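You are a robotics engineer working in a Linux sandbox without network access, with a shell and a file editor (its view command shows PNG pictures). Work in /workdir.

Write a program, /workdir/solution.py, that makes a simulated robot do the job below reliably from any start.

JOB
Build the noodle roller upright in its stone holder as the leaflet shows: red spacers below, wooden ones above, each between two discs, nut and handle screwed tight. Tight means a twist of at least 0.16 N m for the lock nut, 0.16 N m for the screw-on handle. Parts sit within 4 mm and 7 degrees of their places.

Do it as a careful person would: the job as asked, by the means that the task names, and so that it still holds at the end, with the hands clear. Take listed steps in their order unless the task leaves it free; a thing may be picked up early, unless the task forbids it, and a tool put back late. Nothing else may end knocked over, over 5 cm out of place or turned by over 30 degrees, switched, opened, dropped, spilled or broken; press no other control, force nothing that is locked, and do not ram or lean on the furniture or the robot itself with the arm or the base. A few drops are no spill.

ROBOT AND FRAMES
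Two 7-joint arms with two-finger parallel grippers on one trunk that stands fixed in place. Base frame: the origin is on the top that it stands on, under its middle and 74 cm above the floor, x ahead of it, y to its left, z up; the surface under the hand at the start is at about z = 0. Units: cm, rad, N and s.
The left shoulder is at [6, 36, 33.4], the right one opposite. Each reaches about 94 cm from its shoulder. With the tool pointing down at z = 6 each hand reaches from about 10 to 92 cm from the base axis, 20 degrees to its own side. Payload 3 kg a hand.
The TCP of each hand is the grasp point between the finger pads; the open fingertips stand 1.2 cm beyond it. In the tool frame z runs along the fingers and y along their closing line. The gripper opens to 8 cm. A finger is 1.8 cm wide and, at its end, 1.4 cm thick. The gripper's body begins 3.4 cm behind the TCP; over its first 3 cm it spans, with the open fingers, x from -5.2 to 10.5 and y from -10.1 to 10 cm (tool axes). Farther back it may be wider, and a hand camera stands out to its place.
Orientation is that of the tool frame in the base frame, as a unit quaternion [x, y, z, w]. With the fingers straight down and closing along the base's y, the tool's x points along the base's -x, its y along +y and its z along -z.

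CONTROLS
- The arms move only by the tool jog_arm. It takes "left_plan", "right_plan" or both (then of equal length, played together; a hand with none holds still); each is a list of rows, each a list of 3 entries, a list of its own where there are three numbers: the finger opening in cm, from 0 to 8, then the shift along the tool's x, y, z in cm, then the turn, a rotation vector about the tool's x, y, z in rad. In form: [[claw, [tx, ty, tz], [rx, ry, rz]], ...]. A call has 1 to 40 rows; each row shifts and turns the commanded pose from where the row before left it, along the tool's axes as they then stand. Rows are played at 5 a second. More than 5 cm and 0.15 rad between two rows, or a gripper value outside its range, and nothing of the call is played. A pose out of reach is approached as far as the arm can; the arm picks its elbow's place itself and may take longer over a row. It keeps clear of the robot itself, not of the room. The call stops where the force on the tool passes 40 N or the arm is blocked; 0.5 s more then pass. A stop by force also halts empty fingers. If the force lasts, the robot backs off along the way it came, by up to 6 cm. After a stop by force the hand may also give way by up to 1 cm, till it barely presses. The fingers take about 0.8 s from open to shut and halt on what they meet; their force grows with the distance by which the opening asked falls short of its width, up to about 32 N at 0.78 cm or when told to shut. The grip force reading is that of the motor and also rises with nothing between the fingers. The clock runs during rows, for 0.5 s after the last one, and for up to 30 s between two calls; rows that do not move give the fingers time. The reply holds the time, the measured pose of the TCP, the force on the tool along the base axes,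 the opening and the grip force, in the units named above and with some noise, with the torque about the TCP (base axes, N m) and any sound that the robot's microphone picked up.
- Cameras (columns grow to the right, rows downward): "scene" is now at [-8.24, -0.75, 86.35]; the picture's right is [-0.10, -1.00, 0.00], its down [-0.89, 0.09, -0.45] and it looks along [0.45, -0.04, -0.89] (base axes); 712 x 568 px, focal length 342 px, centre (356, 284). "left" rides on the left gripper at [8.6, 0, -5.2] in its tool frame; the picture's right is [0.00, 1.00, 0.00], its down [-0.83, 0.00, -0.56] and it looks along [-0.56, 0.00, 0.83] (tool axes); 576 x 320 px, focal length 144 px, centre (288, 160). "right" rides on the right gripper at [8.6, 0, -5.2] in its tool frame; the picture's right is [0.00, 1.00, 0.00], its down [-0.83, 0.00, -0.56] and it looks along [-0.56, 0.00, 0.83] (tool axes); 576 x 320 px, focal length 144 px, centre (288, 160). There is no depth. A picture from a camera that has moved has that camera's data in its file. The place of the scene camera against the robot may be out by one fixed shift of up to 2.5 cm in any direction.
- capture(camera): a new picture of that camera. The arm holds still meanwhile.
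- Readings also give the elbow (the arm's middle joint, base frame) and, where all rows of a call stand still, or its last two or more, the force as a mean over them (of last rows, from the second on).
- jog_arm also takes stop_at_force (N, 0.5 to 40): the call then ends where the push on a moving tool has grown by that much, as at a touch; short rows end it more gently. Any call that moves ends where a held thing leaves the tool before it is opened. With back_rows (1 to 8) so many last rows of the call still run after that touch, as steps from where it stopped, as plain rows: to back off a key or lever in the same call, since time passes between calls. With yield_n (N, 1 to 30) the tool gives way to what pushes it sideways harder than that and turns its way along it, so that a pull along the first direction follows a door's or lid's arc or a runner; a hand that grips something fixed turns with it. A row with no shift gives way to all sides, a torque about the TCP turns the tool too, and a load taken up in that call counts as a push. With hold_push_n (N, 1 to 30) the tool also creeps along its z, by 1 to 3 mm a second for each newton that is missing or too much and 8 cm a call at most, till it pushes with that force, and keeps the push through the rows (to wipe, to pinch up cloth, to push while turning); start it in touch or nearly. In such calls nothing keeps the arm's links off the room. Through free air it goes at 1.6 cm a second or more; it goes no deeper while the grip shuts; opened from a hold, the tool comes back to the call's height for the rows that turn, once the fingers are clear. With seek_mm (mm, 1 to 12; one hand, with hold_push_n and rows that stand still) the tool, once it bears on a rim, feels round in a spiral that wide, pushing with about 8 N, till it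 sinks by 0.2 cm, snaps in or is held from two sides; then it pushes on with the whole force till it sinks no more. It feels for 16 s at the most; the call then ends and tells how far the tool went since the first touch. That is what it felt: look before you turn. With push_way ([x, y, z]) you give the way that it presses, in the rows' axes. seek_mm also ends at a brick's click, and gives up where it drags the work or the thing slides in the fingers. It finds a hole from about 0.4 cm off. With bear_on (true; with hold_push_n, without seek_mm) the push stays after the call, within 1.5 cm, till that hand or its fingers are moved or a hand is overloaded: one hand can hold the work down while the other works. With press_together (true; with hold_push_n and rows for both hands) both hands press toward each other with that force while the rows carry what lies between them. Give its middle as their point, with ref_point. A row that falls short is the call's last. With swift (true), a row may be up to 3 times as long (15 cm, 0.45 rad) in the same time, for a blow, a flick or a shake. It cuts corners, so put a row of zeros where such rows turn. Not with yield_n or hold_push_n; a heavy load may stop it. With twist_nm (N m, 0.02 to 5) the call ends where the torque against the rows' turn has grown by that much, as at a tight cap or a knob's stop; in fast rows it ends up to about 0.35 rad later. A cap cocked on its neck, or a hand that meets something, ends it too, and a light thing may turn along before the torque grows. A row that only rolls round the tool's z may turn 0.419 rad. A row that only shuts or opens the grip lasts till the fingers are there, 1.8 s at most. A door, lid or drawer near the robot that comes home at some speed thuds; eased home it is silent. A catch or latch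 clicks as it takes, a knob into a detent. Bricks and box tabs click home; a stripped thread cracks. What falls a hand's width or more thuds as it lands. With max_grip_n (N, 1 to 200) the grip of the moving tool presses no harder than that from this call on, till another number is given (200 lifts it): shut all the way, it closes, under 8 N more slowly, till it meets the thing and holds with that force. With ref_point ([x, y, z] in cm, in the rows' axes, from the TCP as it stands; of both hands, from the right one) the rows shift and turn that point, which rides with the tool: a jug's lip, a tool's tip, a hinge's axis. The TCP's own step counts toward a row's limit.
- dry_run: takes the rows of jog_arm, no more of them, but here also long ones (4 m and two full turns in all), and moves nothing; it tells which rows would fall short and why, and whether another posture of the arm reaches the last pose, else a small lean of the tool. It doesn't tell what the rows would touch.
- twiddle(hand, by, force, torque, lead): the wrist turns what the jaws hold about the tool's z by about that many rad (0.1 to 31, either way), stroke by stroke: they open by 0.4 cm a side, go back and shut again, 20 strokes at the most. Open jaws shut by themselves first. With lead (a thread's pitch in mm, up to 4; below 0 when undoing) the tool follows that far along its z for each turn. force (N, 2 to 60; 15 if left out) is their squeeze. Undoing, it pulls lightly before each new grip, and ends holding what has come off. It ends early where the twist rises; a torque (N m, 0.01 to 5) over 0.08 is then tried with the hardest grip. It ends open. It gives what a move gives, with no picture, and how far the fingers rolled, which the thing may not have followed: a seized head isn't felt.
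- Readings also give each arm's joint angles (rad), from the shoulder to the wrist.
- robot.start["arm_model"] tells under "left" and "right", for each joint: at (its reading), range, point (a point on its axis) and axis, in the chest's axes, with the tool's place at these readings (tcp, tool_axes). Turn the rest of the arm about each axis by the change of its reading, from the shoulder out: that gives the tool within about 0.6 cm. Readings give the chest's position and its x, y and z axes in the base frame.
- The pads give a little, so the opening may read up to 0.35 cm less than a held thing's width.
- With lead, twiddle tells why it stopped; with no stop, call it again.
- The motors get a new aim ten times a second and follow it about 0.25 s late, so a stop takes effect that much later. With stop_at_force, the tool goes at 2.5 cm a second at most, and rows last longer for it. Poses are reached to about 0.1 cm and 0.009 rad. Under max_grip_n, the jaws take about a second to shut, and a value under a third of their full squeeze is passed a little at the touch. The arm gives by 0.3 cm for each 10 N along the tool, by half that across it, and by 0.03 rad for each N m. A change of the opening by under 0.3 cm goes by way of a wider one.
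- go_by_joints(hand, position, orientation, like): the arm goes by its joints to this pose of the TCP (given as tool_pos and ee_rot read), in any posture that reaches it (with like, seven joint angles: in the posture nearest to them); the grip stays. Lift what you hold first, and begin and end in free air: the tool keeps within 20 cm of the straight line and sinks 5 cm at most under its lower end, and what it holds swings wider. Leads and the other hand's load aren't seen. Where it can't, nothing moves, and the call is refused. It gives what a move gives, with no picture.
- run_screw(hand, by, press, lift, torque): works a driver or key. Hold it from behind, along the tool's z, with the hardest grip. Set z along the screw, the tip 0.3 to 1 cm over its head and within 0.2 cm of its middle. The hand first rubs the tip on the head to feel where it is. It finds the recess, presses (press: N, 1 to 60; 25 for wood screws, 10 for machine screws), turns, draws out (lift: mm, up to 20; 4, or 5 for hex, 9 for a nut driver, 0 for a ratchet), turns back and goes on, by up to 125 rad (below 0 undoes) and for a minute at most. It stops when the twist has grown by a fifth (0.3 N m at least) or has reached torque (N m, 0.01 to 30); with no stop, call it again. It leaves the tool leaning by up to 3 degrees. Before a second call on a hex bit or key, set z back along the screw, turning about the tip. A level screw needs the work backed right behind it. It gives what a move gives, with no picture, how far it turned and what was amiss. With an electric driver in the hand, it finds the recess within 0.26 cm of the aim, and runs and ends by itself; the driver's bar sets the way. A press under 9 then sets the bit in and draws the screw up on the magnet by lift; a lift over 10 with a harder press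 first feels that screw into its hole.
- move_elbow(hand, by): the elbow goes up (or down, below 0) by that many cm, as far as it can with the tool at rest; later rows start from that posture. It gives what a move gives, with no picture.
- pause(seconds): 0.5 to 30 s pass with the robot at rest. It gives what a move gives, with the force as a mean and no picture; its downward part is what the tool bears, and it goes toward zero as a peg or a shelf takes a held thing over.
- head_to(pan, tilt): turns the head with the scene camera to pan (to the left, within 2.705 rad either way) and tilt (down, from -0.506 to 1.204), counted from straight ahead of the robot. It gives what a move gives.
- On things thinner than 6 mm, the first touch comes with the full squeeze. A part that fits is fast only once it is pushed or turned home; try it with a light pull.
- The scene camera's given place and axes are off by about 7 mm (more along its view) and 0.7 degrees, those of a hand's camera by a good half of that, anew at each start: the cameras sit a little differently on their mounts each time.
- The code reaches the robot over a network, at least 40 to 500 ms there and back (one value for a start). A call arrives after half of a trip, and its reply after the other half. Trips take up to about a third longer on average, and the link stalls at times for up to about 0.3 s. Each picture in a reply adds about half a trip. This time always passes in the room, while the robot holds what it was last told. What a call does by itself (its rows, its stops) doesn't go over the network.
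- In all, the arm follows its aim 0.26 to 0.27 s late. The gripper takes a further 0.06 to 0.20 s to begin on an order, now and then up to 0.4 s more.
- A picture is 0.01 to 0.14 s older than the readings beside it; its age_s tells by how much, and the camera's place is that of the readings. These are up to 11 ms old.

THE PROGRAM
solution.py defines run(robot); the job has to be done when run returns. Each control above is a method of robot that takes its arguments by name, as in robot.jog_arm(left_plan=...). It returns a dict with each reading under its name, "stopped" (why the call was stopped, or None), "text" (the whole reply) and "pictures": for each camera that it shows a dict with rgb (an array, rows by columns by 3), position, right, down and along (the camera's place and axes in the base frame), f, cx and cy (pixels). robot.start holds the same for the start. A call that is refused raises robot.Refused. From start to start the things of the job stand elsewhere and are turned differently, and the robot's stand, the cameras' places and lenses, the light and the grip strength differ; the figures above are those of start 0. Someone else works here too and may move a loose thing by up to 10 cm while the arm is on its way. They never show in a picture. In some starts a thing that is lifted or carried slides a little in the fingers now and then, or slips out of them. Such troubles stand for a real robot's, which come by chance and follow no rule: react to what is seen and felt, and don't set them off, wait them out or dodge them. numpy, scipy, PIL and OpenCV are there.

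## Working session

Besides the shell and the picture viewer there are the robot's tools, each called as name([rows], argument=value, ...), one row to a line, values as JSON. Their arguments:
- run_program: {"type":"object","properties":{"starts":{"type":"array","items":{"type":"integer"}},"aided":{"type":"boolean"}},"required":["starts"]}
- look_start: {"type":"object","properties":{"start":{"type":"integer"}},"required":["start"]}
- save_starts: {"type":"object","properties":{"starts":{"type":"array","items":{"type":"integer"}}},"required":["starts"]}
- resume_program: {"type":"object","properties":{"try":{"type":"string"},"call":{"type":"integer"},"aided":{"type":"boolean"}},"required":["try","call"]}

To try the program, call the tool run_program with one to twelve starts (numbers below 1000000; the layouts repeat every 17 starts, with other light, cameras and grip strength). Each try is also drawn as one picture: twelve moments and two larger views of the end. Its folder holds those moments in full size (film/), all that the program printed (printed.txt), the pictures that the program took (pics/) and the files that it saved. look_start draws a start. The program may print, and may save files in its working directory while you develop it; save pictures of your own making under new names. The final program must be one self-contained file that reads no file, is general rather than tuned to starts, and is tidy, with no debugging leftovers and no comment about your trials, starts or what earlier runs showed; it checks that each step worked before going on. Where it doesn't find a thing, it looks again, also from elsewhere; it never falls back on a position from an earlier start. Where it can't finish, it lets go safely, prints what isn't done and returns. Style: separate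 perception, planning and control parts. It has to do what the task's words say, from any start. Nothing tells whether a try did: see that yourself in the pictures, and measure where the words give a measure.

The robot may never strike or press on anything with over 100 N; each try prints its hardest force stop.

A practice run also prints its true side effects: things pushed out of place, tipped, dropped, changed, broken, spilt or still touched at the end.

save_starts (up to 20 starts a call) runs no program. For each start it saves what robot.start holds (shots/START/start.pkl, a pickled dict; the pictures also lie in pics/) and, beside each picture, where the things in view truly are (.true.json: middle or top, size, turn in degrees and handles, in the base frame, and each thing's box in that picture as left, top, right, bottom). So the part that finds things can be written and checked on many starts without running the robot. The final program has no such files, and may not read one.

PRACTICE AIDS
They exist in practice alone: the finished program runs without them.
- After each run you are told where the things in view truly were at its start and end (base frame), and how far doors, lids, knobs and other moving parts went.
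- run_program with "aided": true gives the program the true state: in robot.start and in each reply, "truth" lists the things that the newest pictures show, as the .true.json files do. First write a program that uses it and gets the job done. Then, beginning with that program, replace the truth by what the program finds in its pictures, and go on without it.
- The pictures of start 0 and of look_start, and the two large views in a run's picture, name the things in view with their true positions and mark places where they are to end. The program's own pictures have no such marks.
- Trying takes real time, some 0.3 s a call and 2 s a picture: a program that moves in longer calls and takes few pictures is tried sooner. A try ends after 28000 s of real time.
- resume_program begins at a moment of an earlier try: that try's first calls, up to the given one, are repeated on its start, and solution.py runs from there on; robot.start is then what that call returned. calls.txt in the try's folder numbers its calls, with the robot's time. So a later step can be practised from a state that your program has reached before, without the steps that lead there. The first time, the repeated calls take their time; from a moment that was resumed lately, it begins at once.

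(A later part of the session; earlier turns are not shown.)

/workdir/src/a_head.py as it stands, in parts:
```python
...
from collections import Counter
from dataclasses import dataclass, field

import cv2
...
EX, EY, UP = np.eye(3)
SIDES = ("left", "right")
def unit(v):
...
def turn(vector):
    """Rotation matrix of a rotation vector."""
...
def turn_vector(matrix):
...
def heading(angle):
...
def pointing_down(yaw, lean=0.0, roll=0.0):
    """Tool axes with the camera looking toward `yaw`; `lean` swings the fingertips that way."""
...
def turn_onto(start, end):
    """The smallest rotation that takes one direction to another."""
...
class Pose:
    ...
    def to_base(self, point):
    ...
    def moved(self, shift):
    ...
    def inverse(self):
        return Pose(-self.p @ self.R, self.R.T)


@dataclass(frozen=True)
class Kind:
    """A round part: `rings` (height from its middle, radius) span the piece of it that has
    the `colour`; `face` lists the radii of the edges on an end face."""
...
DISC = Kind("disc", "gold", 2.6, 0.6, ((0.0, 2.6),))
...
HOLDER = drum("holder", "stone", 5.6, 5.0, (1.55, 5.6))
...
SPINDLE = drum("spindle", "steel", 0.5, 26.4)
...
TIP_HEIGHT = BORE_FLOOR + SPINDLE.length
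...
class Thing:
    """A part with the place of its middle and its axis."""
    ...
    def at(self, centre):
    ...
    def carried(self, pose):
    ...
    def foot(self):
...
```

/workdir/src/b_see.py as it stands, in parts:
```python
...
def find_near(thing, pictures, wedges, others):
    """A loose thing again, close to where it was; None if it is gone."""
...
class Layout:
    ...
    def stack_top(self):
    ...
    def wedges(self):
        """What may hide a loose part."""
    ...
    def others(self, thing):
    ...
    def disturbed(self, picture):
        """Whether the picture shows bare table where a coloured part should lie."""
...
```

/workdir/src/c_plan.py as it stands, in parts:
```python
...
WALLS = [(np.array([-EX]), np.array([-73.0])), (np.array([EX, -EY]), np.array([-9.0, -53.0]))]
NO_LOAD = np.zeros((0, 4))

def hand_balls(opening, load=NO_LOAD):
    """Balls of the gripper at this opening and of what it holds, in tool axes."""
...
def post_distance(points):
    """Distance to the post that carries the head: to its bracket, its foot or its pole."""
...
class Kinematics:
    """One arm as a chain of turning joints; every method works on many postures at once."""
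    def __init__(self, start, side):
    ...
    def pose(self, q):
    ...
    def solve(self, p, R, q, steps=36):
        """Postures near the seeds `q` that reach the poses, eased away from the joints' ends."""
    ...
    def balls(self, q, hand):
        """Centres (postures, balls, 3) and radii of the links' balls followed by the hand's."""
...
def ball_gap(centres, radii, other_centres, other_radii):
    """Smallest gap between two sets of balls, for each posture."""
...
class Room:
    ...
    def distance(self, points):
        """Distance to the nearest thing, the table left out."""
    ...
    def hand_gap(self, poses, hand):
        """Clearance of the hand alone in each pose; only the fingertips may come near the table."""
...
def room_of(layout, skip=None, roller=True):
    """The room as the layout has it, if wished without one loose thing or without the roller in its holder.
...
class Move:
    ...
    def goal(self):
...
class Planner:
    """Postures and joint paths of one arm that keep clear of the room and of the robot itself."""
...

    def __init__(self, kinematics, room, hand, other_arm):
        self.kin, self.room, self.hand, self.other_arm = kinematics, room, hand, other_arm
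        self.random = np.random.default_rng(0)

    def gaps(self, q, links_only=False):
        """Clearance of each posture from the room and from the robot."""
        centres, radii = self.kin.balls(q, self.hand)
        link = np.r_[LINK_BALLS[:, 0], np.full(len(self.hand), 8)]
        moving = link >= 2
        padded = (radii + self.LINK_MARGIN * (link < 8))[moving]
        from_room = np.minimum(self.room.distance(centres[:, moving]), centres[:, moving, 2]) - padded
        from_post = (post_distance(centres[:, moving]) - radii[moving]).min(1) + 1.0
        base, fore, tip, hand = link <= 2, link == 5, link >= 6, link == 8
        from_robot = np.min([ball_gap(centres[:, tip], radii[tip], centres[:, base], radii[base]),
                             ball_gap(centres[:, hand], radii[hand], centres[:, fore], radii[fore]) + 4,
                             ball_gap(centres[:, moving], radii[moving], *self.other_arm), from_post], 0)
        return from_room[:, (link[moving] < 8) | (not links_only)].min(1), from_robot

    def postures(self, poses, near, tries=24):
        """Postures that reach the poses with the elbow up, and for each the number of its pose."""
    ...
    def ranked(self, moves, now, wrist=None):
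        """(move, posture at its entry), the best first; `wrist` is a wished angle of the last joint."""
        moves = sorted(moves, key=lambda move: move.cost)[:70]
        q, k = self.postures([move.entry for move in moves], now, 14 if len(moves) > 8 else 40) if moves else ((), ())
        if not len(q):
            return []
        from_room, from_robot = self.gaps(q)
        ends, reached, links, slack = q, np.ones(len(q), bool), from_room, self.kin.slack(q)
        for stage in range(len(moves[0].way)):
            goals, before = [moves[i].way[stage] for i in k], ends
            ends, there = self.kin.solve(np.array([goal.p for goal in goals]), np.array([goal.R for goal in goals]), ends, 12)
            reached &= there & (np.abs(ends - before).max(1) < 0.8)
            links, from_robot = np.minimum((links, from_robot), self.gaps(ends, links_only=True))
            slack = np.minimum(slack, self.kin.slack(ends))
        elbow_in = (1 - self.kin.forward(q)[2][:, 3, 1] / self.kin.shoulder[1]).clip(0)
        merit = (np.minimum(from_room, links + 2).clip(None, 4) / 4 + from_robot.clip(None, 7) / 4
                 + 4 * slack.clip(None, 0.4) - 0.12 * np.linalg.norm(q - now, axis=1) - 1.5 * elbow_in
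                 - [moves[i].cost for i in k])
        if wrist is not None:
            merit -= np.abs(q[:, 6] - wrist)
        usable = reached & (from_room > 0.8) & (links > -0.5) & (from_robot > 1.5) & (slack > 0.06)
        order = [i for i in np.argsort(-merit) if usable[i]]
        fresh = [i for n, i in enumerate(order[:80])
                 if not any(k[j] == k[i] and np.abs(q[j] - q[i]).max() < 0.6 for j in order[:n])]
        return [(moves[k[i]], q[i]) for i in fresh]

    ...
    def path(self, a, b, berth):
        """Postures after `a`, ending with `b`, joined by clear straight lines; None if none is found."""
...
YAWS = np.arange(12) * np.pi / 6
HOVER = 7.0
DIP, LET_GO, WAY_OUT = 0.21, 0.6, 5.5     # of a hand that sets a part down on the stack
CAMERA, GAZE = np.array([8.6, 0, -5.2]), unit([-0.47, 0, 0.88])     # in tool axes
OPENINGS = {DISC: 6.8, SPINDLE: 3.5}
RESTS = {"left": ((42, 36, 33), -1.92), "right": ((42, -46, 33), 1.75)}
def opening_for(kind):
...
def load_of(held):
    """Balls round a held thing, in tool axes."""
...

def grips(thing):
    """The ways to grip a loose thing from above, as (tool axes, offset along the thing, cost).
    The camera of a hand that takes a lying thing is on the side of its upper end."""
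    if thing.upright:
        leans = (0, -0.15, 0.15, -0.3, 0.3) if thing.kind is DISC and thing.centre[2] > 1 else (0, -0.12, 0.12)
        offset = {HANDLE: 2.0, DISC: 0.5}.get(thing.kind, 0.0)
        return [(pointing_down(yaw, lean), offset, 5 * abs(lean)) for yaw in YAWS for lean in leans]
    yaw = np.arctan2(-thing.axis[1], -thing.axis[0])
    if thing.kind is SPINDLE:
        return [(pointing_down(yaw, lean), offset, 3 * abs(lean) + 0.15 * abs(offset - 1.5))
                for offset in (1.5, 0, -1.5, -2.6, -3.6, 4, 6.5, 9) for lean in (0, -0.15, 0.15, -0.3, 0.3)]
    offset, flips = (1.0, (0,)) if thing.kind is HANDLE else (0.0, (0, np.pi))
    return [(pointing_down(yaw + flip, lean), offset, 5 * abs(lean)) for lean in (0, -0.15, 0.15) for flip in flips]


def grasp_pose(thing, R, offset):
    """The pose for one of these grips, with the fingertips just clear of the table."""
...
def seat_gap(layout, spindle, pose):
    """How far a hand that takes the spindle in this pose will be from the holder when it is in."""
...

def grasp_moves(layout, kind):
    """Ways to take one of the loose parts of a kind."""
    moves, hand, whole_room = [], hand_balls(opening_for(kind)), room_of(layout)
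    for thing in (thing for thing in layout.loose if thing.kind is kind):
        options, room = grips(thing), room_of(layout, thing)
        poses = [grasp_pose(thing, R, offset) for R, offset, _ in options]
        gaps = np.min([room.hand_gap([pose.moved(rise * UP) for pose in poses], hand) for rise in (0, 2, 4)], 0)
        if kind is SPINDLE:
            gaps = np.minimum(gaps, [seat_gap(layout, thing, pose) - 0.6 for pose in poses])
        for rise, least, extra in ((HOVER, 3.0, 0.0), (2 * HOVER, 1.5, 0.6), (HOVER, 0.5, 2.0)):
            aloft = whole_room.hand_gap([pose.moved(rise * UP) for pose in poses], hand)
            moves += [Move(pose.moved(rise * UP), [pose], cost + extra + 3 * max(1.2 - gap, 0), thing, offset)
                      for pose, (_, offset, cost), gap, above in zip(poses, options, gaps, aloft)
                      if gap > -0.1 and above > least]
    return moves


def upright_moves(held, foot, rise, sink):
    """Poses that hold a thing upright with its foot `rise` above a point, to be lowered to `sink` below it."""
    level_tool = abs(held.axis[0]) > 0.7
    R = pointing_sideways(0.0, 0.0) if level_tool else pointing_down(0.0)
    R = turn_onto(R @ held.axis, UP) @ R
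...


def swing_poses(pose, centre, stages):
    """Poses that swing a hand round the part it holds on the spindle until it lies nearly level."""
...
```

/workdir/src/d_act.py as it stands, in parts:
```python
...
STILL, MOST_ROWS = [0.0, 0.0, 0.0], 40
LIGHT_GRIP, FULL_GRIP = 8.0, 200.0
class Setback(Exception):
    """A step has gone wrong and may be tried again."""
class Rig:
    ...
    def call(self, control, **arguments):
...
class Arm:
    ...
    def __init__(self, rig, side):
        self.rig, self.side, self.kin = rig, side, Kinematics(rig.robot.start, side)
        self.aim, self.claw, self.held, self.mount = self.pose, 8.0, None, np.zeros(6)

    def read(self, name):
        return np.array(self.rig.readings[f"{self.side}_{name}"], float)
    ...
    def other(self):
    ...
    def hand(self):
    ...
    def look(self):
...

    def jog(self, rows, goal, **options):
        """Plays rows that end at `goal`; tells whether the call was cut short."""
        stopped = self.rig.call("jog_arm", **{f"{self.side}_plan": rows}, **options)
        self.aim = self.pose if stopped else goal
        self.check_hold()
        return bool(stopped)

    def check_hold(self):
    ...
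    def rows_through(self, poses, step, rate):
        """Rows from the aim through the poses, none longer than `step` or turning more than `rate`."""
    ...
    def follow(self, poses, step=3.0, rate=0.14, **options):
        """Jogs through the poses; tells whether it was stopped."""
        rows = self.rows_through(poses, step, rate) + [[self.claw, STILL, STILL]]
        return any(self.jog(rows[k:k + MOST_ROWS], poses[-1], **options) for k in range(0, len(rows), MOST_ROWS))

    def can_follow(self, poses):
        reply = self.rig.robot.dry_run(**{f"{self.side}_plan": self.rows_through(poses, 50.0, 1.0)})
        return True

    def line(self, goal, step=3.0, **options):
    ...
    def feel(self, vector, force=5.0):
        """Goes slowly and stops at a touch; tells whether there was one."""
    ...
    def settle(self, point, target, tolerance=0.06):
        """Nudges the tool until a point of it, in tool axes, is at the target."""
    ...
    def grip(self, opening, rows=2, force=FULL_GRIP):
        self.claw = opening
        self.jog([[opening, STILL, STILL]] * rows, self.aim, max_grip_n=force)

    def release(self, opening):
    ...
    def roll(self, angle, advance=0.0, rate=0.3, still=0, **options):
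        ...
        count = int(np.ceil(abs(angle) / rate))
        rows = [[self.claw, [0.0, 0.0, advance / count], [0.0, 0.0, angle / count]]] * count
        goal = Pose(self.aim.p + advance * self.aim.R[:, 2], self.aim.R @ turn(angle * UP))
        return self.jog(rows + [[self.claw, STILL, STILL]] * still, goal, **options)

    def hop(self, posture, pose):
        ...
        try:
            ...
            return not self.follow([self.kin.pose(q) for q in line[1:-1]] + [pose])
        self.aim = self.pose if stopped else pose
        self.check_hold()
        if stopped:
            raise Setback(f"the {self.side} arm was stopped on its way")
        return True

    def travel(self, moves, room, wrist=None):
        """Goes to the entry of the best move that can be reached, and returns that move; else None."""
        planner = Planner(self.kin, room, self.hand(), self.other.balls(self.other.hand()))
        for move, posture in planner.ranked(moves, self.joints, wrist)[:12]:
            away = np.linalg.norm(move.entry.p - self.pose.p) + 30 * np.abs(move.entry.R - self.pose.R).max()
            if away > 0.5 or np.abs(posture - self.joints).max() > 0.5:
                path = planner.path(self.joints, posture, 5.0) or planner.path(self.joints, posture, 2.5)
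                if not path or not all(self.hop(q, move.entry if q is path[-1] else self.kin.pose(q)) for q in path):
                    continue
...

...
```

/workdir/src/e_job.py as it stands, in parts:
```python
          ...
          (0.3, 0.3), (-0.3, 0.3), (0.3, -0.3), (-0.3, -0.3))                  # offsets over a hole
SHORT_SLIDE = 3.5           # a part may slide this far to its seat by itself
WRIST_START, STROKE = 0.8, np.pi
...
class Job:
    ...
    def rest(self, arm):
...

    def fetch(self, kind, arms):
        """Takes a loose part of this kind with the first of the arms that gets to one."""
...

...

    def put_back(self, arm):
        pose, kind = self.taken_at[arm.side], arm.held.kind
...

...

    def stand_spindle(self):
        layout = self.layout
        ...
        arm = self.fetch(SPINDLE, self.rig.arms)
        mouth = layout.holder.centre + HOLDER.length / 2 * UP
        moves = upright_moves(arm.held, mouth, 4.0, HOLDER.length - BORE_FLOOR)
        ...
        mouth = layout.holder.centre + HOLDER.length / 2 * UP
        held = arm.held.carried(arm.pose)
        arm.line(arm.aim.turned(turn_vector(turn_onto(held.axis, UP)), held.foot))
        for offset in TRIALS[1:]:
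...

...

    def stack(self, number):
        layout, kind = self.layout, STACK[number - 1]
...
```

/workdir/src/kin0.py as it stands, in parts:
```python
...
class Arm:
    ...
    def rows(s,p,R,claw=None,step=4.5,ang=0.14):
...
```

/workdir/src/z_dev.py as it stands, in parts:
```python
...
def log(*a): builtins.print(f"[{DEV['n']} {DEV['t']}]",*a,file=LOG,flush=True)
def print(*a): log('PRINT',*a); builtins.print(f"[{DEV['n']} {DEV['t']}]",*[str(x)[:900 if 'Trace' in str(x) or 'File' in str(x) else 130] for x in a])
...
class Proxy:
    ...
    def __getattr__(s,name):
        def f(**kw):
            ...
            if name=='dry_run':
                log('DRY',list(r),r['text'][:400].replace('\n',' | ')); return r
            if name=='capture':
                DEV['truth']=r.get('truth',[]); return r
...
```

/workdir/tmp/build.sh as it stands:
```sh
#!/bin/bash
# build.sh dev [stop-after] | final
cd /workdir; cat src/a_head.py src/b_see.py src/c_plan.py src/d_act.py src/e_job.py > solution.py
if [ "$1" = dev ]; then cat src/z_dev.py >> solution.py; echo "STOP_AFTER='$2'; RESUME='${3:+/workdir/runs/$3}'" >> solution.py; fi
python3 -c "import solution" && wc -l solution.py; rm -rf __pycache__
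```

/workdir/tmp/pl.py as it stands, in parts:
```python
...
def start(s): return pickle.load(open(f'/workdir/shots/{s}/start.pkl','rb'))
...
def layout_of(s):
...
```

```bash
cd /workdir && python3 - <<'E'
import re
def sub(f,a,b):
    s=open(f).read(); assert s.count(a)==1,(f,a,s.count(a)); open(f,'w').write(s.replace(a,b))
A='src/a_head.py'; C='src/c_plan.py'; D='src/d_act.py'; J='src/e_job.py'
sub(A,'''        return Pose(-self.p @ self.R, self.R.T)
''','''        return Pose(-self.p @ self.R, self.R.T)

    def apart(self, other):
        """How far two poses differ, a turn counting as its arc at 5 cm."""
        return np.linalg.norm(self.p - other.p) + 5 * np.linalg.norm(turn_vector(self.R.T @ other.R))
''')
sub(C,'''    def __init__(self, kinematics, room, hand, other_arm):
        self.kin, self.room, self.hand, self.other_arm = kinematics, room, hand, other_arm
        self.random = np.random.default_rng(0)
''','''    def __init__(self, kinematics, room, hand, other_arm, random):
        self.kin, self.room, self.hand, self.other_arm, self.random = kinematics, room, hand, other_arm, random
''')
sub(C,'''        base, fore, tip, hand = link <= 2, link == 5, link >= 6, link == 8
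        from_robot = np.min([ball_gap(centres[:, tip], radii[tip], centres[:, base], radii[base]),
                             ball_gap(centres[:, hand], radii[hand], centres[:, fore], radii[fore]) + 4,
                             ball_gap(centres[:, moving], radii[moving], *self.other_arm), from_post], 0)
''','''        pairs = ((link >= 6, link <= 2, -1.0), (link == 5, link <= 1, -0.5), (link == 8, link == 5, 4.0))
        from_robot = np.min([ball_gap(centres[:, a], radii[a], centres[:, b], radii[b]) + more for a, b, more in pairs]
                            + [ball_gap(centres[:, moving], radii[moving], *self.other_arm), from_post], 0)
''')
sub(C,'''        moves = sorted(moves, key=lambda move: move.cost)[:70]
        q, k = self.postures([move.entry for move in moves], now, 14 if len(moves) > 8 else 40) if moves else ((), ())
        if not len(q):
            return []
''','''        if not moves:
            return []
        moves = sorted(moves, key=lambda move: move.cost + self.random.uniform(0, 1.5))[:320]
        q, k = self.postures([move.entry for move in moves], now, int(np.clip(1500 / len(moves), 8, 40)))
        if not len(q):
            return []
''')
sub(D,'''        self.aim, self.claw, self.held, self.mount = self.pose, 8.0, None, np.zeros(6)
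''','''        self.aim, self.claw, self.held, self.mount = self.pose, 8.0, None, np.zeros(6)
        self.random = np.random.default_rng(0)
''')
sub(D,'''    def jog(self, rows, goal, **options):
        """Plays rows that end at `goal`; tells whether the call was cut short."""
        stopped = self.rig.call("jog_arm", **{f"{self.side}_plan": rows}, **options)
        self.aim = self.pose if stopped else goal
        self.check_hold()
        return bool(stopped)
''','''    def jog(self, rows, **options):
        """Plays rows; tells whether the call was stopped or fell short."""
        stopped = self.rig.call("jog_arm", **{f"{self.side}_plan": rows}, **options)
        for _, shift, spin in rows:
            self.aim = Pose(self.aim.to_base(shift), self.aim.R @ turn(spin))
        return self.cut_short(stopped)

    def cut_short(self, stopped):
        """Takes stock after a move; tells whether it ended before its aim."""
        short = bool(stopped) or self.pose.apart(self.aim) > 0.9
        if short:
            self.aim = self.pose
        self.check_hold()
        return short
''')
sub(D,'''self.jog(rows[k:k + MOST_ROWS], poses[-1], **options)''','''self.jog(rows[k:k + MOST_ROWS], **options)''')
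sub(D,'''        reply = self.rig.robot.dry_run(**{f"{self.side}_plan": self.rows_through(poses, 50.0, 1.0)})
        return True
''','''        reply = self.rig.robot.dry_run(**{f"{self.side}_plan": self.rows_through(poses, 50.0, 1.0)})
        return "fall short" not in reply["text"]
''')
sub(D,'''* rows, self.aim, max_grip_n=force)''','''* rows, max_grip_n=force)''')
sub(D,'''        goal = Pose(self.aim.p + advance * self.aim.R[:, 2], self.aim.R @ turn(angle * UP))
        return self.jog(rows + [[self.claw, STILL, STILL]] * still, goal, **options)
''','''        return self.jog(rows + [[self.claw, STILL, STILL]] * still, **options)
''')
sub(D,'''        self.aim = self.pose if stopped else pose
        self.check_hold()
        if stopped:
            raise Setback(f"the {self.side} arm was stopped on its way")
''','''        self.aim = pose
        if self.cut_short(stopped):
            raise Setback(f"the {self.side} arm was stopped on its way")
''')
sub(D,'''self.other.balls(self.other.hand()))''','''self.other.balls(self.other.hand()), self.random)''')
sub(D,'''            away = np.linalg.norm(move.entry.p - self.pose.p) + 30 * np.abs(move.entry.R - self.pose.R).max()
            if away > 0.5 or np.abs(posture - self.joints).max() > 0.5:
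''','''            if self.pose.apart(move.entry) > 0.3 or np.abs(posture - self.joints).max() > 0.5:
''')
E
cat > tmp/p15.py <<'E'
# discs: what postures are chosen, in order
from pl import *
H={1:(31.5,1.5),4:(36.5,-18.5),3:(36.5,-18.5),9:(36.5,-8.5),11:(36.5,-18.5),10:(41.5,1.5)}
QR={'left':np.array([-0.05,-0.59,0.04,2.64,0.03,1.09,-1.94]),'right':np.array([0.14,-0.58,-0.38,2.6,-0.23,1.1,-1.82])}
rng=np.random.default_rng(0)
for s in map(int,sys.argv[1:]):
    L=layout_of(s)
    if s in H: L.holder=Thing(HOLDER,np.r_[H[s],2.5])
    L.loose=[t for t in L.loose if t.kind is not SPINDLE]; L.tip=np.r_[L.holder.centre[:2],TIP_HEIGHT]
    st=start(s); K={d:Kinematics(st,d) for d in SIDES}
    print('start',s,L.holder.centre)
    while any(t.kind is DISC for t in L.loose):
        t=time.time(); moves=grasp_moves(L,DISC); out=''
        for d,o in (SIDES[::-1],SIDES):
            c,r=K[o].balls(QR[o][None],hand_balls(8.))
            P=Planner(K[d],room_of(L),hand_balls(6.8),(c[0],r),rng)
            R=P.ranked(moves,QR[d])
            for m,q in R[:12]:
                if P.path(QR[d],q,5.) or P.path(QR[d],q,2.5):
                    qe=K[d].solve(m.goal.p[None],m.goal.R[None],q[None],12)[0]
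                    out+=f'{d} {m.thing.centre[:2]} cost {m.cost:.2f} lean {m.goal.R[2,0]:.2f} rise {m.entry.p[2]-m.goal.p[2]:.0f} gaps {np.ravel(P.gaps(q[None])).round(1)} {P.gaps(qe)[1].round(1)} q {q}'; break
            if out: break
        print('  ',len(moves),out,round(time.time()-t,1))
        if not out: print([t.centre for t in L.loose if t.kind is DISC]); break
        L.loose.remove(m.thing)
E
cd tmp && python3 p15.py 0 2 7
```

```text
start 0 [36.  -8.   2.5]
   1247 right [ 31.5 -42.5] cost 0.00 lean 0.00 rise 7 gaps [6.1 9.3] [8.5] q [-1.08  0.26  0.99  2.65  2.58 -0.41 -1.68] 0.6
   1067 right [ 32.8 -34.4] cost 0.00 lean 0.00 rise 7 gaps [6.1 8.3] [8.5] q [-0.84  0.3   1.07  2.64  2.49 -0.43 -0.74] 0.5
   887 right [ 34.2 -26.3] cost 0.00 lean 0.00 rise 7 gaps [6.1 9.7] [9.5] q [ 0.97  0.3  -0.76  2.52 -2.65 -0.45 -3.37] 0.6
   710 right [ 27.  -20.9] cost 0.75 lean 0.15 rise 7 gaps [4.1 8.9] [8.1] q [ 0.54  0.11 -0.21  2.72 -2.57 -0.31 -1.79] 0.9
   540 right [ 25.7 -29. ] cost 0.75 lean -0.15 rise 7 gaps [4.5 7.1] [7.8] q [-0.59  0.32  1.13  2.73  2.53 -0.51  0.58] 0.4
   360 right [ 24.3 -37.1] cost 0.75 lean -0.15 rise 7 gaps [6.1 5.5] [5.8] q [-0.7   0.16  0.87  2.79  2.72 -0.42  0.05] 0.4
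   180 right [ 22.9 -45.2] cost 0.75 lean -0.15 rise 7 gaps [6.1 5.6] [6.1] q [ 0.31  0.22 -1.05  2.78 -2.59 -0.46 -0.22] 0.2
start 2 [ 37.  -19.    2.5]
   1177 right [ 26.2 -53.7] cost 0.00 lean 0.00 rise 7 gaps [ 6.1 10. ] [10.] q [ 0.14  0.28 -1.03  2.64 -2.52 -0.43 -3.02] 0.7
   997 right [ 34.7 -50.7] cost 0.00 lean 0.00 rise 7 gaps [6.1 7.5] [8.2] q [ 0.17 -0.09 -0.71  2.96 -0.24  0.26 -1.88] 0.7
   817 right [ 35.8 -42.6] cost 0.00 lean 0.00 rise 7 gaps [6.1 8.9] [8.7] q [-0.75  0.3   0.64  2.49  2.73 -0.45  1.81] 0.7
   637 right [ 36.9 -34.4] cost 0.00 lean 0.00 rise 7 gaps [ 5.  10.2] [9.9] q [ 0.77  0.36 -0.87  2.5  -2.53 -0.49 -3.24] 0.7
   471 right [ 27.3 -45.5] cost 0.75 lean 0.15 rise 7 gaps [6.1 6.5] [5.9] q [-0.77  0.06  0.03  2.8  -2.6  -0.28 -1.79] 0.5
   291 right [ 29.5 -29.3] cost 0.75 lean -0.15 rise 7 gaps [4.6 7.6] [6.7] q [-0.01  0.06 -0.01  2.78 -2.61 -0.26  1.57] 0.5
   180 right [ 28.4 -37.4] cost 0.75 lean 0.15 rise 7 gaps [6.1 6.8] [6.6] q [ 0.26  0.19 -0.58  2.7  -2.66 -0.45 -2.86] 0.3
start 7 [ 36.5 -18.5   2.5]
   1074 right [ 31.6 -46.6] cost 0.00 lean 0.00 rise 7 gaps [6.1 9.3] [8.3] q [ 0.46  0.31 -1.02  2.61 -2.5  -0.44 -1.66] 0.6
   894 right [ 28.6 -54.3] cost 0.00 lean 0.00 rise 7 gaps [6.1 9.7] [9.4] q [-0.02  0.29 -0.8   2.55 -2.64 -0.44 -3.35] 0.6
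   714 right [ 34.5 -38.9] cost 0.00 lean 0.00 rise 7 gaps [3.3 8.6] [10.] q [-0.78  0.28  0.81  2.56  2.64 -0.43 -0.58] 0.6
   534 right [ 28.5 -32.3] cost 0.75 lean 0.15 rise 7 gaps [6.1 5.7] [5.7] q [ 0.26  0.16 -0.37  2.7  -2.69 -0.42 -2.62] 0.8
   360 right [ 22.6 -47.6] cost 0.75 lean -0.15 rise 7 gaps [6.1 6.4] [7.1] q [-1.6   0.26  1.04  2.72  2.78 -0.45  0.83] 0.5
   180 right [ 25.5 -39.9] cost 0.75 lean -0.15 rise 7 gaps [6.1 7. ] [7.] q [ 0.51  0.21 -0.88  2.73 -2.71 -0.46 -0.25] 0.3
```

```bash
cd /workdir && cat > tmp/p16.py <<'E'
from pl import *
H={1:(31.5,1.5),4:(36.5,-18.5),3:(36.5,-18.5),9:(36.5,-8.5),11:(36.5,-18.5),10:(41.5,1.5)}
QR={'left':np.array([-0.05,-0.59,0.04,2.64,0.03,1.09,-1.94]),'right':np.array([0.14,-0.58,-0.38,2.6,-0.23,1.1,-1.82])}
rng=np.random.default_rng(0)
for s in map(int,sys.argv[1:]):
    L=layout_of(s)
    if s in H: L.holder=Thing(HOLDER,np.r_[H[s],2.5])
    st=start(s); K={d:Kinematics(st,d) for d in SIDES}
    sp=L.loose[-1]; print('start',s,'spindle',sp.centre,sp.axis,'holder',L.holder.centre)
    moves=grasp_moves(L,SPINDLE)
    for off in (-3.6,-2.6,-1.5,0,1.5,4,6.5,9):
      out=''
      mv=[m for m in moves if m.offset==off]
      for d,o in (SIDES,SIDES[::-1]):
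        c,r=K[o].balls(QR[o][None],hand_balls(8.))
        P=Planner(K[d],room_of(L),hand_balls(3.5),(c[0],r),rng)
        R=P.ranked(mv,QR[d])
        for m,q in R[:12]:
            if P.path(QR[d],q,5.) or P.path(QR[d],q,2.5):
                out+=f'{d[0]} c{m.cost-.15*abs(off-1.5):.1f} l{m.goal.R[2,0]:.2f} r{m.entry.p[2]-m.goal.p[2]:.0f} g{np.ravel(P.gaps(q[None])).round(1)}  '; break
      print('   ',off,len(mv),out)
E
cd tmp && python3 p16.py 2 3 4 13 14
```

```text
start 2 spindle [14.7  0.4  1. ] [-0.22 -0.97 -0.04] holder [ 37.  -19.    2.5]
    -3.6 0 
    -2.6 0 
    -1.5 0 
    0 0 
    1.5 0 
    4 0 
    6.5 2 l c4.8 l-0.30 r14 g[13.3  5.1]  r c4.8 l-0.30 r14 g[13.3  3.4]  
    9 6 l c1.0 l-0.15 r14 g[13.3  6. ]  r c1.5 l-0.30 r14 g[13.4  5.4]  
start 3 spindle [18.1  7.   1. ] [ 0.54 -0.84 -0.04] holder [ 36.5 -18.5   2.5]
    -3.6 2 l c3.0 l-0.30 r14 g[12.4  4.5]  r c3.0 l-0.30 r14 g[12.4  8.5]  
    -2.6 4 l c1.5 l-0.30 r14 g[12.1  5.8]  r c1.5 l-0.30 r14 g[12.7  8.6]  
    -1.5 6 l c1.1 l-0.15 r14 g[12.9  3.1]  r c1.1 l-0.15 r14 g[12.9  6.9]  
    0 12 l c0.9 l-0.30 r7 g[6.2 5. ]  r c0.6 l0.00 r14 g[12.8  8.9]  
    1.5 14 l c0.4 l-0.15 r7 g[6.2 5.3]  r c0.0 l0.00 r7 g[6.1 5. ]  
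    4 15 l c0.4 l-0.15 r7 g[6.3 6.7]  r c0.0 l0.00 r7 g[6.2 6.3]  
    6.5 15 l c0.0 l0.00 r7 g[6.3 7.3]  r c0.0 l0.00 r7 g[6.3 7.6]  
    9 15 l c0.0 l0.00 r7 g[6.4 8.3]  r c0.0 l0.00 r7 g[6.4 8.6]  
start 4 spindle [14.6  6.   1. ] [ 0.44 -0.9  -0.04] holder [ 36.5 -18.5   2.5]
    -3.6 0 
    -2.6 0 
    -1.5 0 
    0 0 
    1.5 0 
    4 6 l c2.6 l-0.30 r14 g[13.2  8.2]  r c3.2 l-0.15 r14 g[13.1  6.6]  
    6.5 10 l c1.0 l-0.15 r14 g[12.8  8.3]  r c1.0 l-0.15 r14 g[12.8  5. ]  
    9 13 l c0.0 l0.00 r7 g[6.4 4.8]  r c0.0 l0.00 r7 g[6.4 4.8]  
start 13 spindle [16.2  6.6  1. ] [ 0.39 -0.92 -0.04] holder [ 36.  -17.5   2.5]
    -3.6 0 
    -2.6 0 
    -1.5 2 
    0 6 l c3.8 l-0.30 r14 g[13.   7.4]  r c3.8 l-0.30 r14 g[13.   5.7]  
    1.5 6 l c2.1 l-0.30 r14 g[8.3 8.2]  r c2.1 l-0.30 r14 g[13.1  6.4]  
    4 10 l c0.6 l0.00 r14 g[13.   4.5]  r c0.6 l0.00 r14 g[13.   8.4]  
    6.5 11 l c1.0 l-0.30 r7 g[6.5 4.9]  r c0.6 l0.00 r14 g[13.1  7.8]  
    9 14 l c0.0 l0.00 r7 g[6.4 5.4]  r c0.0 l0.00 r7 g[6.4 5.4]  
start 14 spindle [16.   6.9  1. ] [ 0.26 -0.96 -0.04] holder [36.5 -8.5  2.5]
    -3.6 2 l c3.7 l-0.30 r14 g[12.4  4.1]  r c3.7 l-0.30 r14 g[12.4  4. ]  
    -2.6 4 l c2.9 l-0.15 r14 g[12.5  1.6]  r c2.9 l-0.15 r14 g[12.5  4.7]  
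    -1.5 4 l c3.6 l0.00 r7 g[6.  2.9]  r c2.2 l0.00 r14 g[12.7  7.8]  
    0 6 l c4.6 l0.30 r14 g[8.8 7.8]  r c3.1 l0.15 r14 g[12.9  7.6]  
    1.5 4 l c5.0 l-0.30 r14 g[7.6 7.4]  r c4.8 l0.30 r14 g[13.   6.1]  
    4 6 l c3.1 l-0.30 r14 g[13.2  7.9]  r c3.6 l0.00 r14 g[13.   7.5]  
    6.5 10 l c1.3 l-0.15 r14 g[13.2  8.3]  r c1.7 l0.00 r14 g[13.1  7.5]  
    9 10 l c1.0 l-0.15 r14 g[13.3  8.4]  r c0.6 l0.00 r14 g[13.2  5.6]  
```

```bash
cd /workdir && python3 - <<'E'
def sub(f,a,b):
    s=open(f).read(); assert s.count(a)==1,(f,a,s.count(a)); open(f,'w').write(s.replace(a,b))
A='src/a_head.py'; C='src/c_plan.py'; D='src/d_act.py'; J='src/e_job.py'
sub(A,'from dataclasses import dataclass, field\n','from dataclasses import dataclass, field, replace\n')
sub(C,'''def grips(thing):
    """The ways''','''def grips(thing, offsets):
    """The ways''')
sub(C,'''        return [(pointing_down(yaw, lean), offset, 3 * abs(lean) + 0.15 * abs(offset - 1.5))
                for offset in (1.5, 0, -1.5, -2.6, -3.6, 4, 6.5, 9) for lean in (0, -0.15, 0.15, -0.3, 0.3)]
''','''        return [(pointing_down(yaw, lean), offset, 3 * abs(lean) + 0.2 * rank)
                for rank, offset in enumerate(offsets) for lean in (0, -0.15, 0.15, -0.3, 0.3)]
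''')
sub(C,'''def grasp_moves(layout, kind):
    """Ways to take one of the loose parts of a kind."""
    moves, hand, whole_room = [], hand_balls(opening_for(kind)), room_of(layout)
    for thing in (thing for thing in layout.loose if thing.kind is kind):
        options, room = grips(thing), room_of(layout, thing)
''','''def grasp_moves(layout, kind, offsets=BALANCED):
    """Ways to take one of the loose parts of a kind; the spindle at one of the `offsets`."""
    moves, hand, whole_room = [], hand_balls(opening_for(kind)), room_of(layout)
    for thing in (thing for thing in layout.loose if thing.kind is kind):
        options, room = grips(thing, offsets), room_of(layout, thing)
''')
sub(C,'''        if kind is SPINDLE:
            gaps = np.minimum(gaps, [seat_gap(layout, thing, pose) - 0.6 for pose in poses])
''','''        if kind is SPINDLE and offsets is BALANCED:
            gaps = np.minimum(gaps, [seat_gap(layout, thing, pose) for pose in poses]) - 0.6
''')
sub(C,'''def upright_moves(''','''def pulling_moves(layout):
    """Ways to draw the lying spindle over the table to where there is room to lift it."""
    spindle = next(thing for thing in layout.loose if thing.kind is SPINDLE)
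    room, places = room_of(layout, spindle), []
    room.drums += ARM_FEET
    balls, shares = load_of(spindle), np.linspace(0, 1, 7)
    for shift in (length * heading(yaw) for length in (3, 6, 9, 13) for yaw in YAWS):
        swept = balls[:, :3] + shares[:, None, None] * shift
        gaps = (np.minimum(room.distance(swept), post_distance(swept)) - balls[:, 3]).min(1)
        there = replace(layout, loose=layout.others(spindle) + [spindle.at(spindle.centre + shift)])
        if gaps.min() > min(gaps[0] - 0.1, 2.0) and swept[-1, :, 0].min() > 8:
            costs = [move.cost for move in grasp_moves(there, SPINDLE)]
            places += [(np.mean(sorted(costs)[:4]) + 0.08 * np.linalg.norm(shift), shift)] if costs else []
    moves = [replace(move, way=[move.goal, move.goal.moved(shift)], cost=move.cost + cost)
             for cost, shift in sorted(places, key=lambda place: place[0])[:6]
             for move in grasp_moves(layout, SPINDLE, ANYWHERE)]
    hand = hand_balls(opening_for(SPINDLE))
    return [move for move in moves if room.hand_gap(
        [move.way[0].moved(share * (move.goal.p - move.way[0].p)) for share in shares[1:]], hand).min() > 0.5]


def upright_moves(''')
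sub(C,'''OPENINGS = {''','''BALANCED = (-1.5, -2.6, 0.0, 1.0)         # places along the spindle at which it does not swing in the fingers
ANYWHERE = (4.0, 6.5, 9.0, 0.0, -3.6)
OPENINGS = {''')
sub(C,'''NO_LOAD = ''','''ARM_FEET = [((3.0, 36.0), 11.0, 14.0), ((3.0, -36.0), 11.0, 14.0)]
NO_LOAD = ''')
E
cat > tmp/p17.py <<'E'
from pl import *
H={1:(31.5,1.5),4:(36.5,-18.5),3:(36.5,-18.5),9:(36.5,-8.5),11:(36.5,-18.5),10:(41.5,1.5)}
QR={'left':np.array([-0.05,-0.59,0.04,2.64,0.03,1.09,-1.94]),'right':np.array([0.14,-0.58,-0.38,2.6,-0.23,1.1,-1.82])}
rng=np.random.default_rng(0)
def pick(L,K,mv):
    for d,o in (SIDES,SIDES[::-1]):
        c,r=K[o].balls(QR[o][None],hand_balls(8.))
        P=Planner(K[d],room_of(L),hand_balls(3.5),(c[0],r),rng)
        for m,q in P.ranked(mv,QR[d])[:12]:
            if P.path(QR[d],q,5.) or P.path(QR[d],q,2.5):
                return m,f'{d[0]} off {m.offset} c{m.cost:.1f} l{m.goal.R[2,0]:.2f} r{m.entry.p[2]-m.goal.p[2]:.0f} g{np.ravel(P.gaps(q[None])).round(1)} {q}'
    return None,'NONE'
for s in range(17):
    L=layout_of(s)
    if s in H: L.holder=Thing(HOLDER,np.r_[H[s],2.5])
    st=start(s); K={d:Kinematics(st,d) for d in SIDES}
    sp=L.loose[-1]
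    m,o=pick(L,K,grasp_moves(L,SPINDLE)); print(s,sp.centre[:2],o)
    if m is None or m.cost>2.5:
        t=time.time(); mv=pulling_moves(L); t=time.time()-t
        m,o=pick(L,K,mv); sh=m and m.goal.p-m.way[0].p; print('     pull',len(mv),round(t,1),sh,o)
        if m:
            L.loose[-1]=sp.at(sp.centre+sh); print('     then',pick(L,K,grasp_moves(L,SPINDLE))[1])
E
cd tmp && python3 p17.py
```

```text
0 [20.4 18. ] l off 0.0 c0.8 l0.15 r7 g[6.1 5.7] [ 0.42  0.11  0.13  2.8  -2.55 -0.24 -1.94]
1 [22.9 20.6] l off -1.5 c0.4 l-0.15 r7 g[6.1 7.6] [ 0.32  0.23  0.62  2.71  2.61 -0.43 -0.03]
2 [14.7  0.4] NONE
     pull 30 0.5 [0. 6. 0.] l off -3.6 c3.5 l0.30 r14 g[9.8 8. ] [ 0.73  0.02  0.29  2.59 -2.56 -0.38 -1.31]
     then l off 0.0 c0.8 l0.15 r7 g[6.1 5.3] [ 1.42  0.21 -0.38  2.61 -2.45 -0.28 -1.4 ]
3 [18.1  7. ] l off 1.0 c1.5 l-0.30 r7 g[6.2 5.5] [-0.54  1.28  1.44  2.64 -1.27  1.41 -2.12]
4 [14.6  6. ] NONE
     pull 125 0.4 [ 5.2 -3.   0. ] l off 9.0 c2.0 l-0.15 r7 g[6.5 5.5] [ 0.09  0.37  1.05  2.59 -0.58  0.6  -2.6 ]
     then l off -1.5 c0.4 l-0.15 r7 g[6.1 5. ] [-0.48  0.86  1.41  2.7  -1.2   0.97 -2.28]
5 [17.1 11.2] l off 0.0 c0.8 l0.15 r7 g[6.1 6.4] [ 1.04  0.17 -0.19  2.69 -2.49 -0.29 -1.85]
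6 [24.  19.5] l off 1.0 c0.6 l0.00 r7 g[6.1 9.2] [ 0.06  0.25  0.87  2.68  2.56 -0.35 -0.03]
7 [12.4  4.1] l off 0.0 c5.0 l0.30 r14 g[9.4 5.4] [ 0.4  -0.05  0.72  2.65 -2.53 -0.33 -1.11]
     pull 90 0.7 [5.2 3.  0. ] l off -3.6 c2.8 l0.30 r7 g[5.8 4. ] [-0.03  0.21  1.01  2.78 -2.47 -0.03 -1.39]
     then l off -1.5 c0.9 l-0.30 r7 g[6.1 4.9] [-0.53  1.28  1.48  2.73 -1.39  1.53 -2.66]
8 [26.3 22.4] l off 1.0 c2.1 l0.15 r7 g[6.2 7.9] [ 0.41  0.13 -0.12  2.76 -2.47 -0.26 -1.93]
9 [16.9 19.9] l off -1.5 c0.4 l-0.15 r7 g[6.1 3.8] [ 0.55  0.17  0.66  2.81  2.64 -0.37 -0.04]
10 [14.7  8.7] l off -1.5 c0.9 l-0.30 r7 g[6.1 2.8] [-0.54  1.33  1.49  2.8  -1.41  1.57 -2.58]
11 [13.1 11.2] l off 0.0 c4.4 l0.30 r7 g[6.2 1.8] [ 2.69 -0.29 -1.99  2.92 -2.16 -0.03 -2.27]
     pull 94 0.5 [3. 0. 0.] l off -3.6 c2.1 l0.15 r7 g[5.8 6. ] [ 0.71  0.08  0.12  2.84 -2.46 -0.2  -1.79]
     then l off 1.0 c1.1 l0.15 r7 g[6.2 6. ] [ 1.14  0.16 -0.22  2.7  -2.46 -0.26 -1.69]
12 [23.4 15.9] l off 0.0 c0.8 l0.15 r7 g[6.1 9.3] [ 0.71  0.14 -0.15  2.73 -2.48 -0.25 -1.66]
13 [16.2  6.6] l off 1.0 c5.1 l-0.30 r14 g[13.   8.1] [-0.53  1.28  1.67  2.65 -1.11  1.54 -2.23]
     pull 255 0.6 [2.6 1.5 0. ] l off 9.0 c1.2 l0.00 r7 g[6.4 5.4] [-0.39  1.16  1.4   2.58 -1.49  1.13 -2.17]
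     then l off -1.5 c0.9 l-0.30 r7 g[6.1 4.6] [-0.61  1.07  1.46  2.75 -1.21  1.26 -2.33]
14 [16.   6.9] l off 0.0 c5.0 l0.30 r14 g[8.9 7.8] [ 0.39 -0.14  0.64  2.71 -2.56 -0.3  -0.81]
     pull 246 0.8 [1.5 2.6 0. ] l off 9.0 c1.9 l0.00 r14 g[13.2  8.3] [-0.45  1.28  1.63  2.61 -1.37  1.35 -2.31]
     then l off 0.0 c0.4 l0.00 r7 g[6.1 4.8] [ 0.44  0.35  0.89  2.58  2.45 -0.43  0.64]
15 [15.5  9.6] l off 0.0 c1.1 l0.15 r7 g[6.1 4.9] [ 1.17  0.19 -0.23  2.67 -2.48 -0.29 -1.81]
16 [17.9 17.7] l off 0.0 c0.8 l0.15 r7 g[6.1 4.2] [ 0.49  0.09  0.13  2.84 -2.53 -0.24 -2.07]
```

```bash
cd /workdir && python3 - <<'E'
def sub(f,a,b):
    s=open(f).read(); assert s.count(a)==1,(f,a,s.count(a)); open(f,'w').write(s.replace(a,b))
def between(f,a,b,new):
    s=open(f).read(); i=s.index(a); j=s.index(b,i); open(f,'w').write(s[:i]+new+s[j:])
A='src/a_head.py'; C='src/c_plan.py'; D='src/d_act.py'; J='src/e_job.py'
between(J,'    def fetch(self, kind, arms):','    def put_back(self','''    def approach(self, kind, moves, arms):
        """Brings the first of the arms that gets there over one of the grasps; returns it and the move."""
        for arm in arms if moves else ():
            if self.layout.disturbed(arm.look()):
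                raise Setback("a part is no longer where it was")
            arm.grip(opening_for(kind), 1)
            move = arm.travel(moves, self.room)
            if move:
                return arm, move
            self.rest(arm)
        return None

    def fetch(self, kind, arms):
        """Lifts a loose part of this kind; returns the arm that holds it."""
        found = self.approach(kind, grasp_moves(self.layout, kind), arms)
        if not found:
            raise Setback(f"no {kind.name} is within reach")
        return self.lift(*found)

    def take(self, arm, move):
        """Looks at the part once more, goes down round it and closes the fingers."""
        layout, name, planned = self.layout, move.thing.kind.name, move.way[0]
        if arm.pose.p[2] > planned.p[2] + HOVER + 1 and arm.feel((planned.p[2] + HOVER - arm.aim.p[2]) * UP):
            raise Setback(f"something is in the way above the {name}")
        picture = arm.look()
        thing = find_near(move.thing, [picture], layout.wedges(), layout.others(move.thing))
        if thing is None or np.linalg.norm(thing.centre - move.thing.centre) > 1.5 or layout.disturbed(picture):
            raise Setback(f"the {name} or a part beside it is no longer where it was")
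        thing.axis = thing.axis * np.sign(thing.axis @ move.thing.axis)
        goal = grasp_pose(thing, turn_onto(move.thing.axis, thing.axis) @ planned.R, move.offset)
        if arm.line(Pose(np.r_[goal.p[:2], arm.aim.p[2]], goal.R)) or arm.feel(goal.p - arm.aim.p, 6.0):
            raise Setback(f"the fingers did not get round the {name}")
        arm.settle(np.zeros(3), goal.p, 0.12)
        pose = self.taken_at[arm.side] = arm.pose
        arm.grip(0.0)
        arm.held = thing.carried(pose.inverse())
        arm.held.axis[1] = 0.0
        arm.held.axis = unit(arm.held.axis) * (np.sign(arm.held.axis[0]) if not thing.upright else 1.0)
        arm.held.centre[1] = 0.0
        layout.loose.remove(move.thing)
        arm.check_hold()

    def lift(self, arm, move):
        self.take(arm, move)
        arm.shift(HOVER * UP, 1.8)
        return arm

''')
between(J,'    def stand_spindle(self):','        mouth = layout.holder','''    def fetch_spindle(self):
        """Lifts the spindle at its balance point. Where the hand has no room there, it first draws it clear."""
        layout = self.layout
        for _ in range(3):
            roomy = [move for move in grasp_moves(layout, SPINDLE) if move.cost < CRAMPED]
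            found = self.approach(SPINDLE, roomy, self.rig.arms)
            if found:
                return self.lift(*found)
            found = self.approach(SPINDLE, pulling_moves(layout), self.rig.arms)
            if not found:
                break
            arm, move = found
            self.take(arm, move)
            arm.shift(move.goal.p - move.way[0].p + 0.2 * UP, 0.5, stop_at_force=8.0)
            arm.feel(-0.2 * UP)
            layout.loose.append(arm.held.carried(arm.pose))
            arm.release(opening_for(SPINDLE))
            arm.shift(HOVER * UP)
        return self.fetch(SPINDLE, self.rig.arms)

    def stand_spindle(self):
        layout = self.layout
        if layout.tip is not None:
            return
        arm = self.fetch_spindle()
''')
between(J,'        held = arm.held.carried(arm.pose)\n        arm.grip(0.0, 2, LIGHT_GRIP)','    def stack(self','''        held, arm.held = arm.held.carried(arm.pose), None
        arm.grip(0.0, 2, LIGHT_GRIP)
        for _ in range(3):
            if not arm.follow(swing_poses(arm.aim, held.centre, 10), rate=0.08, stop_at_force=15.0):
                break
        goal = arm.aim.moved((self.layout.stack_top() + LET_GO - held.foot[2]) * UP)
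        for _ in range(4):
            if not arm.line(goal, 0.5, stop_at_force=12.0) or arm.pose.apart(goal) < 1.5:
                break
            arm.shift(0.4 * UP)

''')
sub(J,'''SHORT_SLIDE =''','''CRAMPED = 3.5               # a grasp that costs more than this leaves the hand little room
SHORT_SLIDE =''')
sub(C,'''    def __init__(self, kinematics''','''    def __init__(self, kinematics''')
sub('src/z_dev.py',"log('DRY',list(r),r['text'][:400].replace('\\n',' | '))","log('DRY',r['text'][:300].replace('\\n',' | '))")
E
tmp/build.sh dev ""
```

```text
1791 solution.py
```

```bash
cd /workdir && for r in runs/01[578]_*; do echo $r $(stat -c '%y' $r/printed.txt | cut -c12-19) $(tail -1 $r/log.txt | cut -c1-60); done; ls -la --time-style=full-iso runs/018_start0 | head -30
```

```text
runs/015_start1 20:12:45
runs/015_start10 20:12:43
runs/015_start11 20:13:06
runs/015_start12 20:12:58
runs/015_start2 20:12:49
runs/015_start3 20:13:00
runs/015_start4 20:12:35
runs/015_start5 20:13:00
runs/015_start6 20:12:35
runs/015_start7 20:12:39
runs/015_start8 20:12:37
runs/015_start9 20:13:05
runs/017_start1 21:59:12 [156 249.0] PRINT real 304
runs/017_start10 22:00:35 [184 322.3] PRINT real 371
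runs/017_start13 22:03:18 [240 436.8] PRINT real 533
runs/017_start2 22:04:00 [215 409.6] PRINT real 592
runs/017_start4 22:02:11 [154 371.0] PRINT real 483
runs/017_start7 22:04:02 [218 427.4] PRINT real 595
runs/018_start0 23:13:25 [692 1268.9] PRINT real 2953
runs/018_start2 22:38:20 [299 577.9] PRINT real 848
runs/018_start4 23:14:01 [872 1318.8] PRINT real 2989
runs/018_start7 23:37:50 [1266 2063.2] PRINT real 4420
total 1976
drwxr-xr-x  4 agent agent    4096 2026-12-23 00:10:52.928428338 +0000 .
drwxr-xr-x 39 agent agent    4096 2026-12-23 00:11:49.636430730 +0000 ..
-rw-r--r--  1 agent agent   13080 1970-01-01 00:00:00.000000000 +0000 calls.txt
drwxr-xr-x  2 agent agent    4096 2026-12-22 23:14:07.236284691 +0000 film
-rw-r--r--  1 agent agent 1296056 1970-01-01 00:00:00.000000000 +0000 film.png
-rw-r--r--  1 agent agent    1601 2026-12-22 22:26:43.911243369 +0000 layout.pkl
-rw-r--r--  1 agent agent   83845 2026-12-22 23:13:25.280282922 +0000 log.txt
-rw-r--r--  1 agent agent  506730 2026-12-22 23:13:25.280282922 +0000 looks.pkl
drwxr-xr-x  2 agent agent    4096 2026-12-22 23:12:21.842014558 +0000 pics
-rw-r--r--  1 agent agent     104 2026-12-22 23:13:25.280282922 +0000 printed.txt
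-rw-r--r--  1 agent agent   81216 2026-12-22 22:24:11.672394709 +0000 solution.py
-rw-r--r--  1 agent agent    3746 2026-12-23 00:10:52.928428338 +0000 state85.pkltail: cannot open 'runs/015_start1/log.txt' for reading: No such file or directory
tail: cannot open 'runs/015_start10/log.txt' for reading: No such file or directory
tail: cannot open 'runs/015_start11/log.txt' for reading: No such file or directory
tail: cannot open 'runs/015_start12/log.txt' for reading: No such file or directory
tail: cannot open 'runs/015_start2/log.txt' for reading: No such file or directory
tail: cannot open 'runs/015_start3/log.txt' for reading: No such file or directory
tail: cannot open 'runs/015_start4/log.txt' for reading: No such file or directory
tail: cannot open 'runs/015_start5/log.txt' for reading: No such file or directory
tail: cannot open 'runs/015_start6/log.txt' for reading: No such file or directory
tail: cannot open 'runs/015_start7/log.txt' for reading: No such file or directory
tail: cannot open 'runs/015_start8/log.txt' for reading: No such file or directory
tail: cannot open 'runs/015_start9/log.txt' for reading: No such file or directory
```

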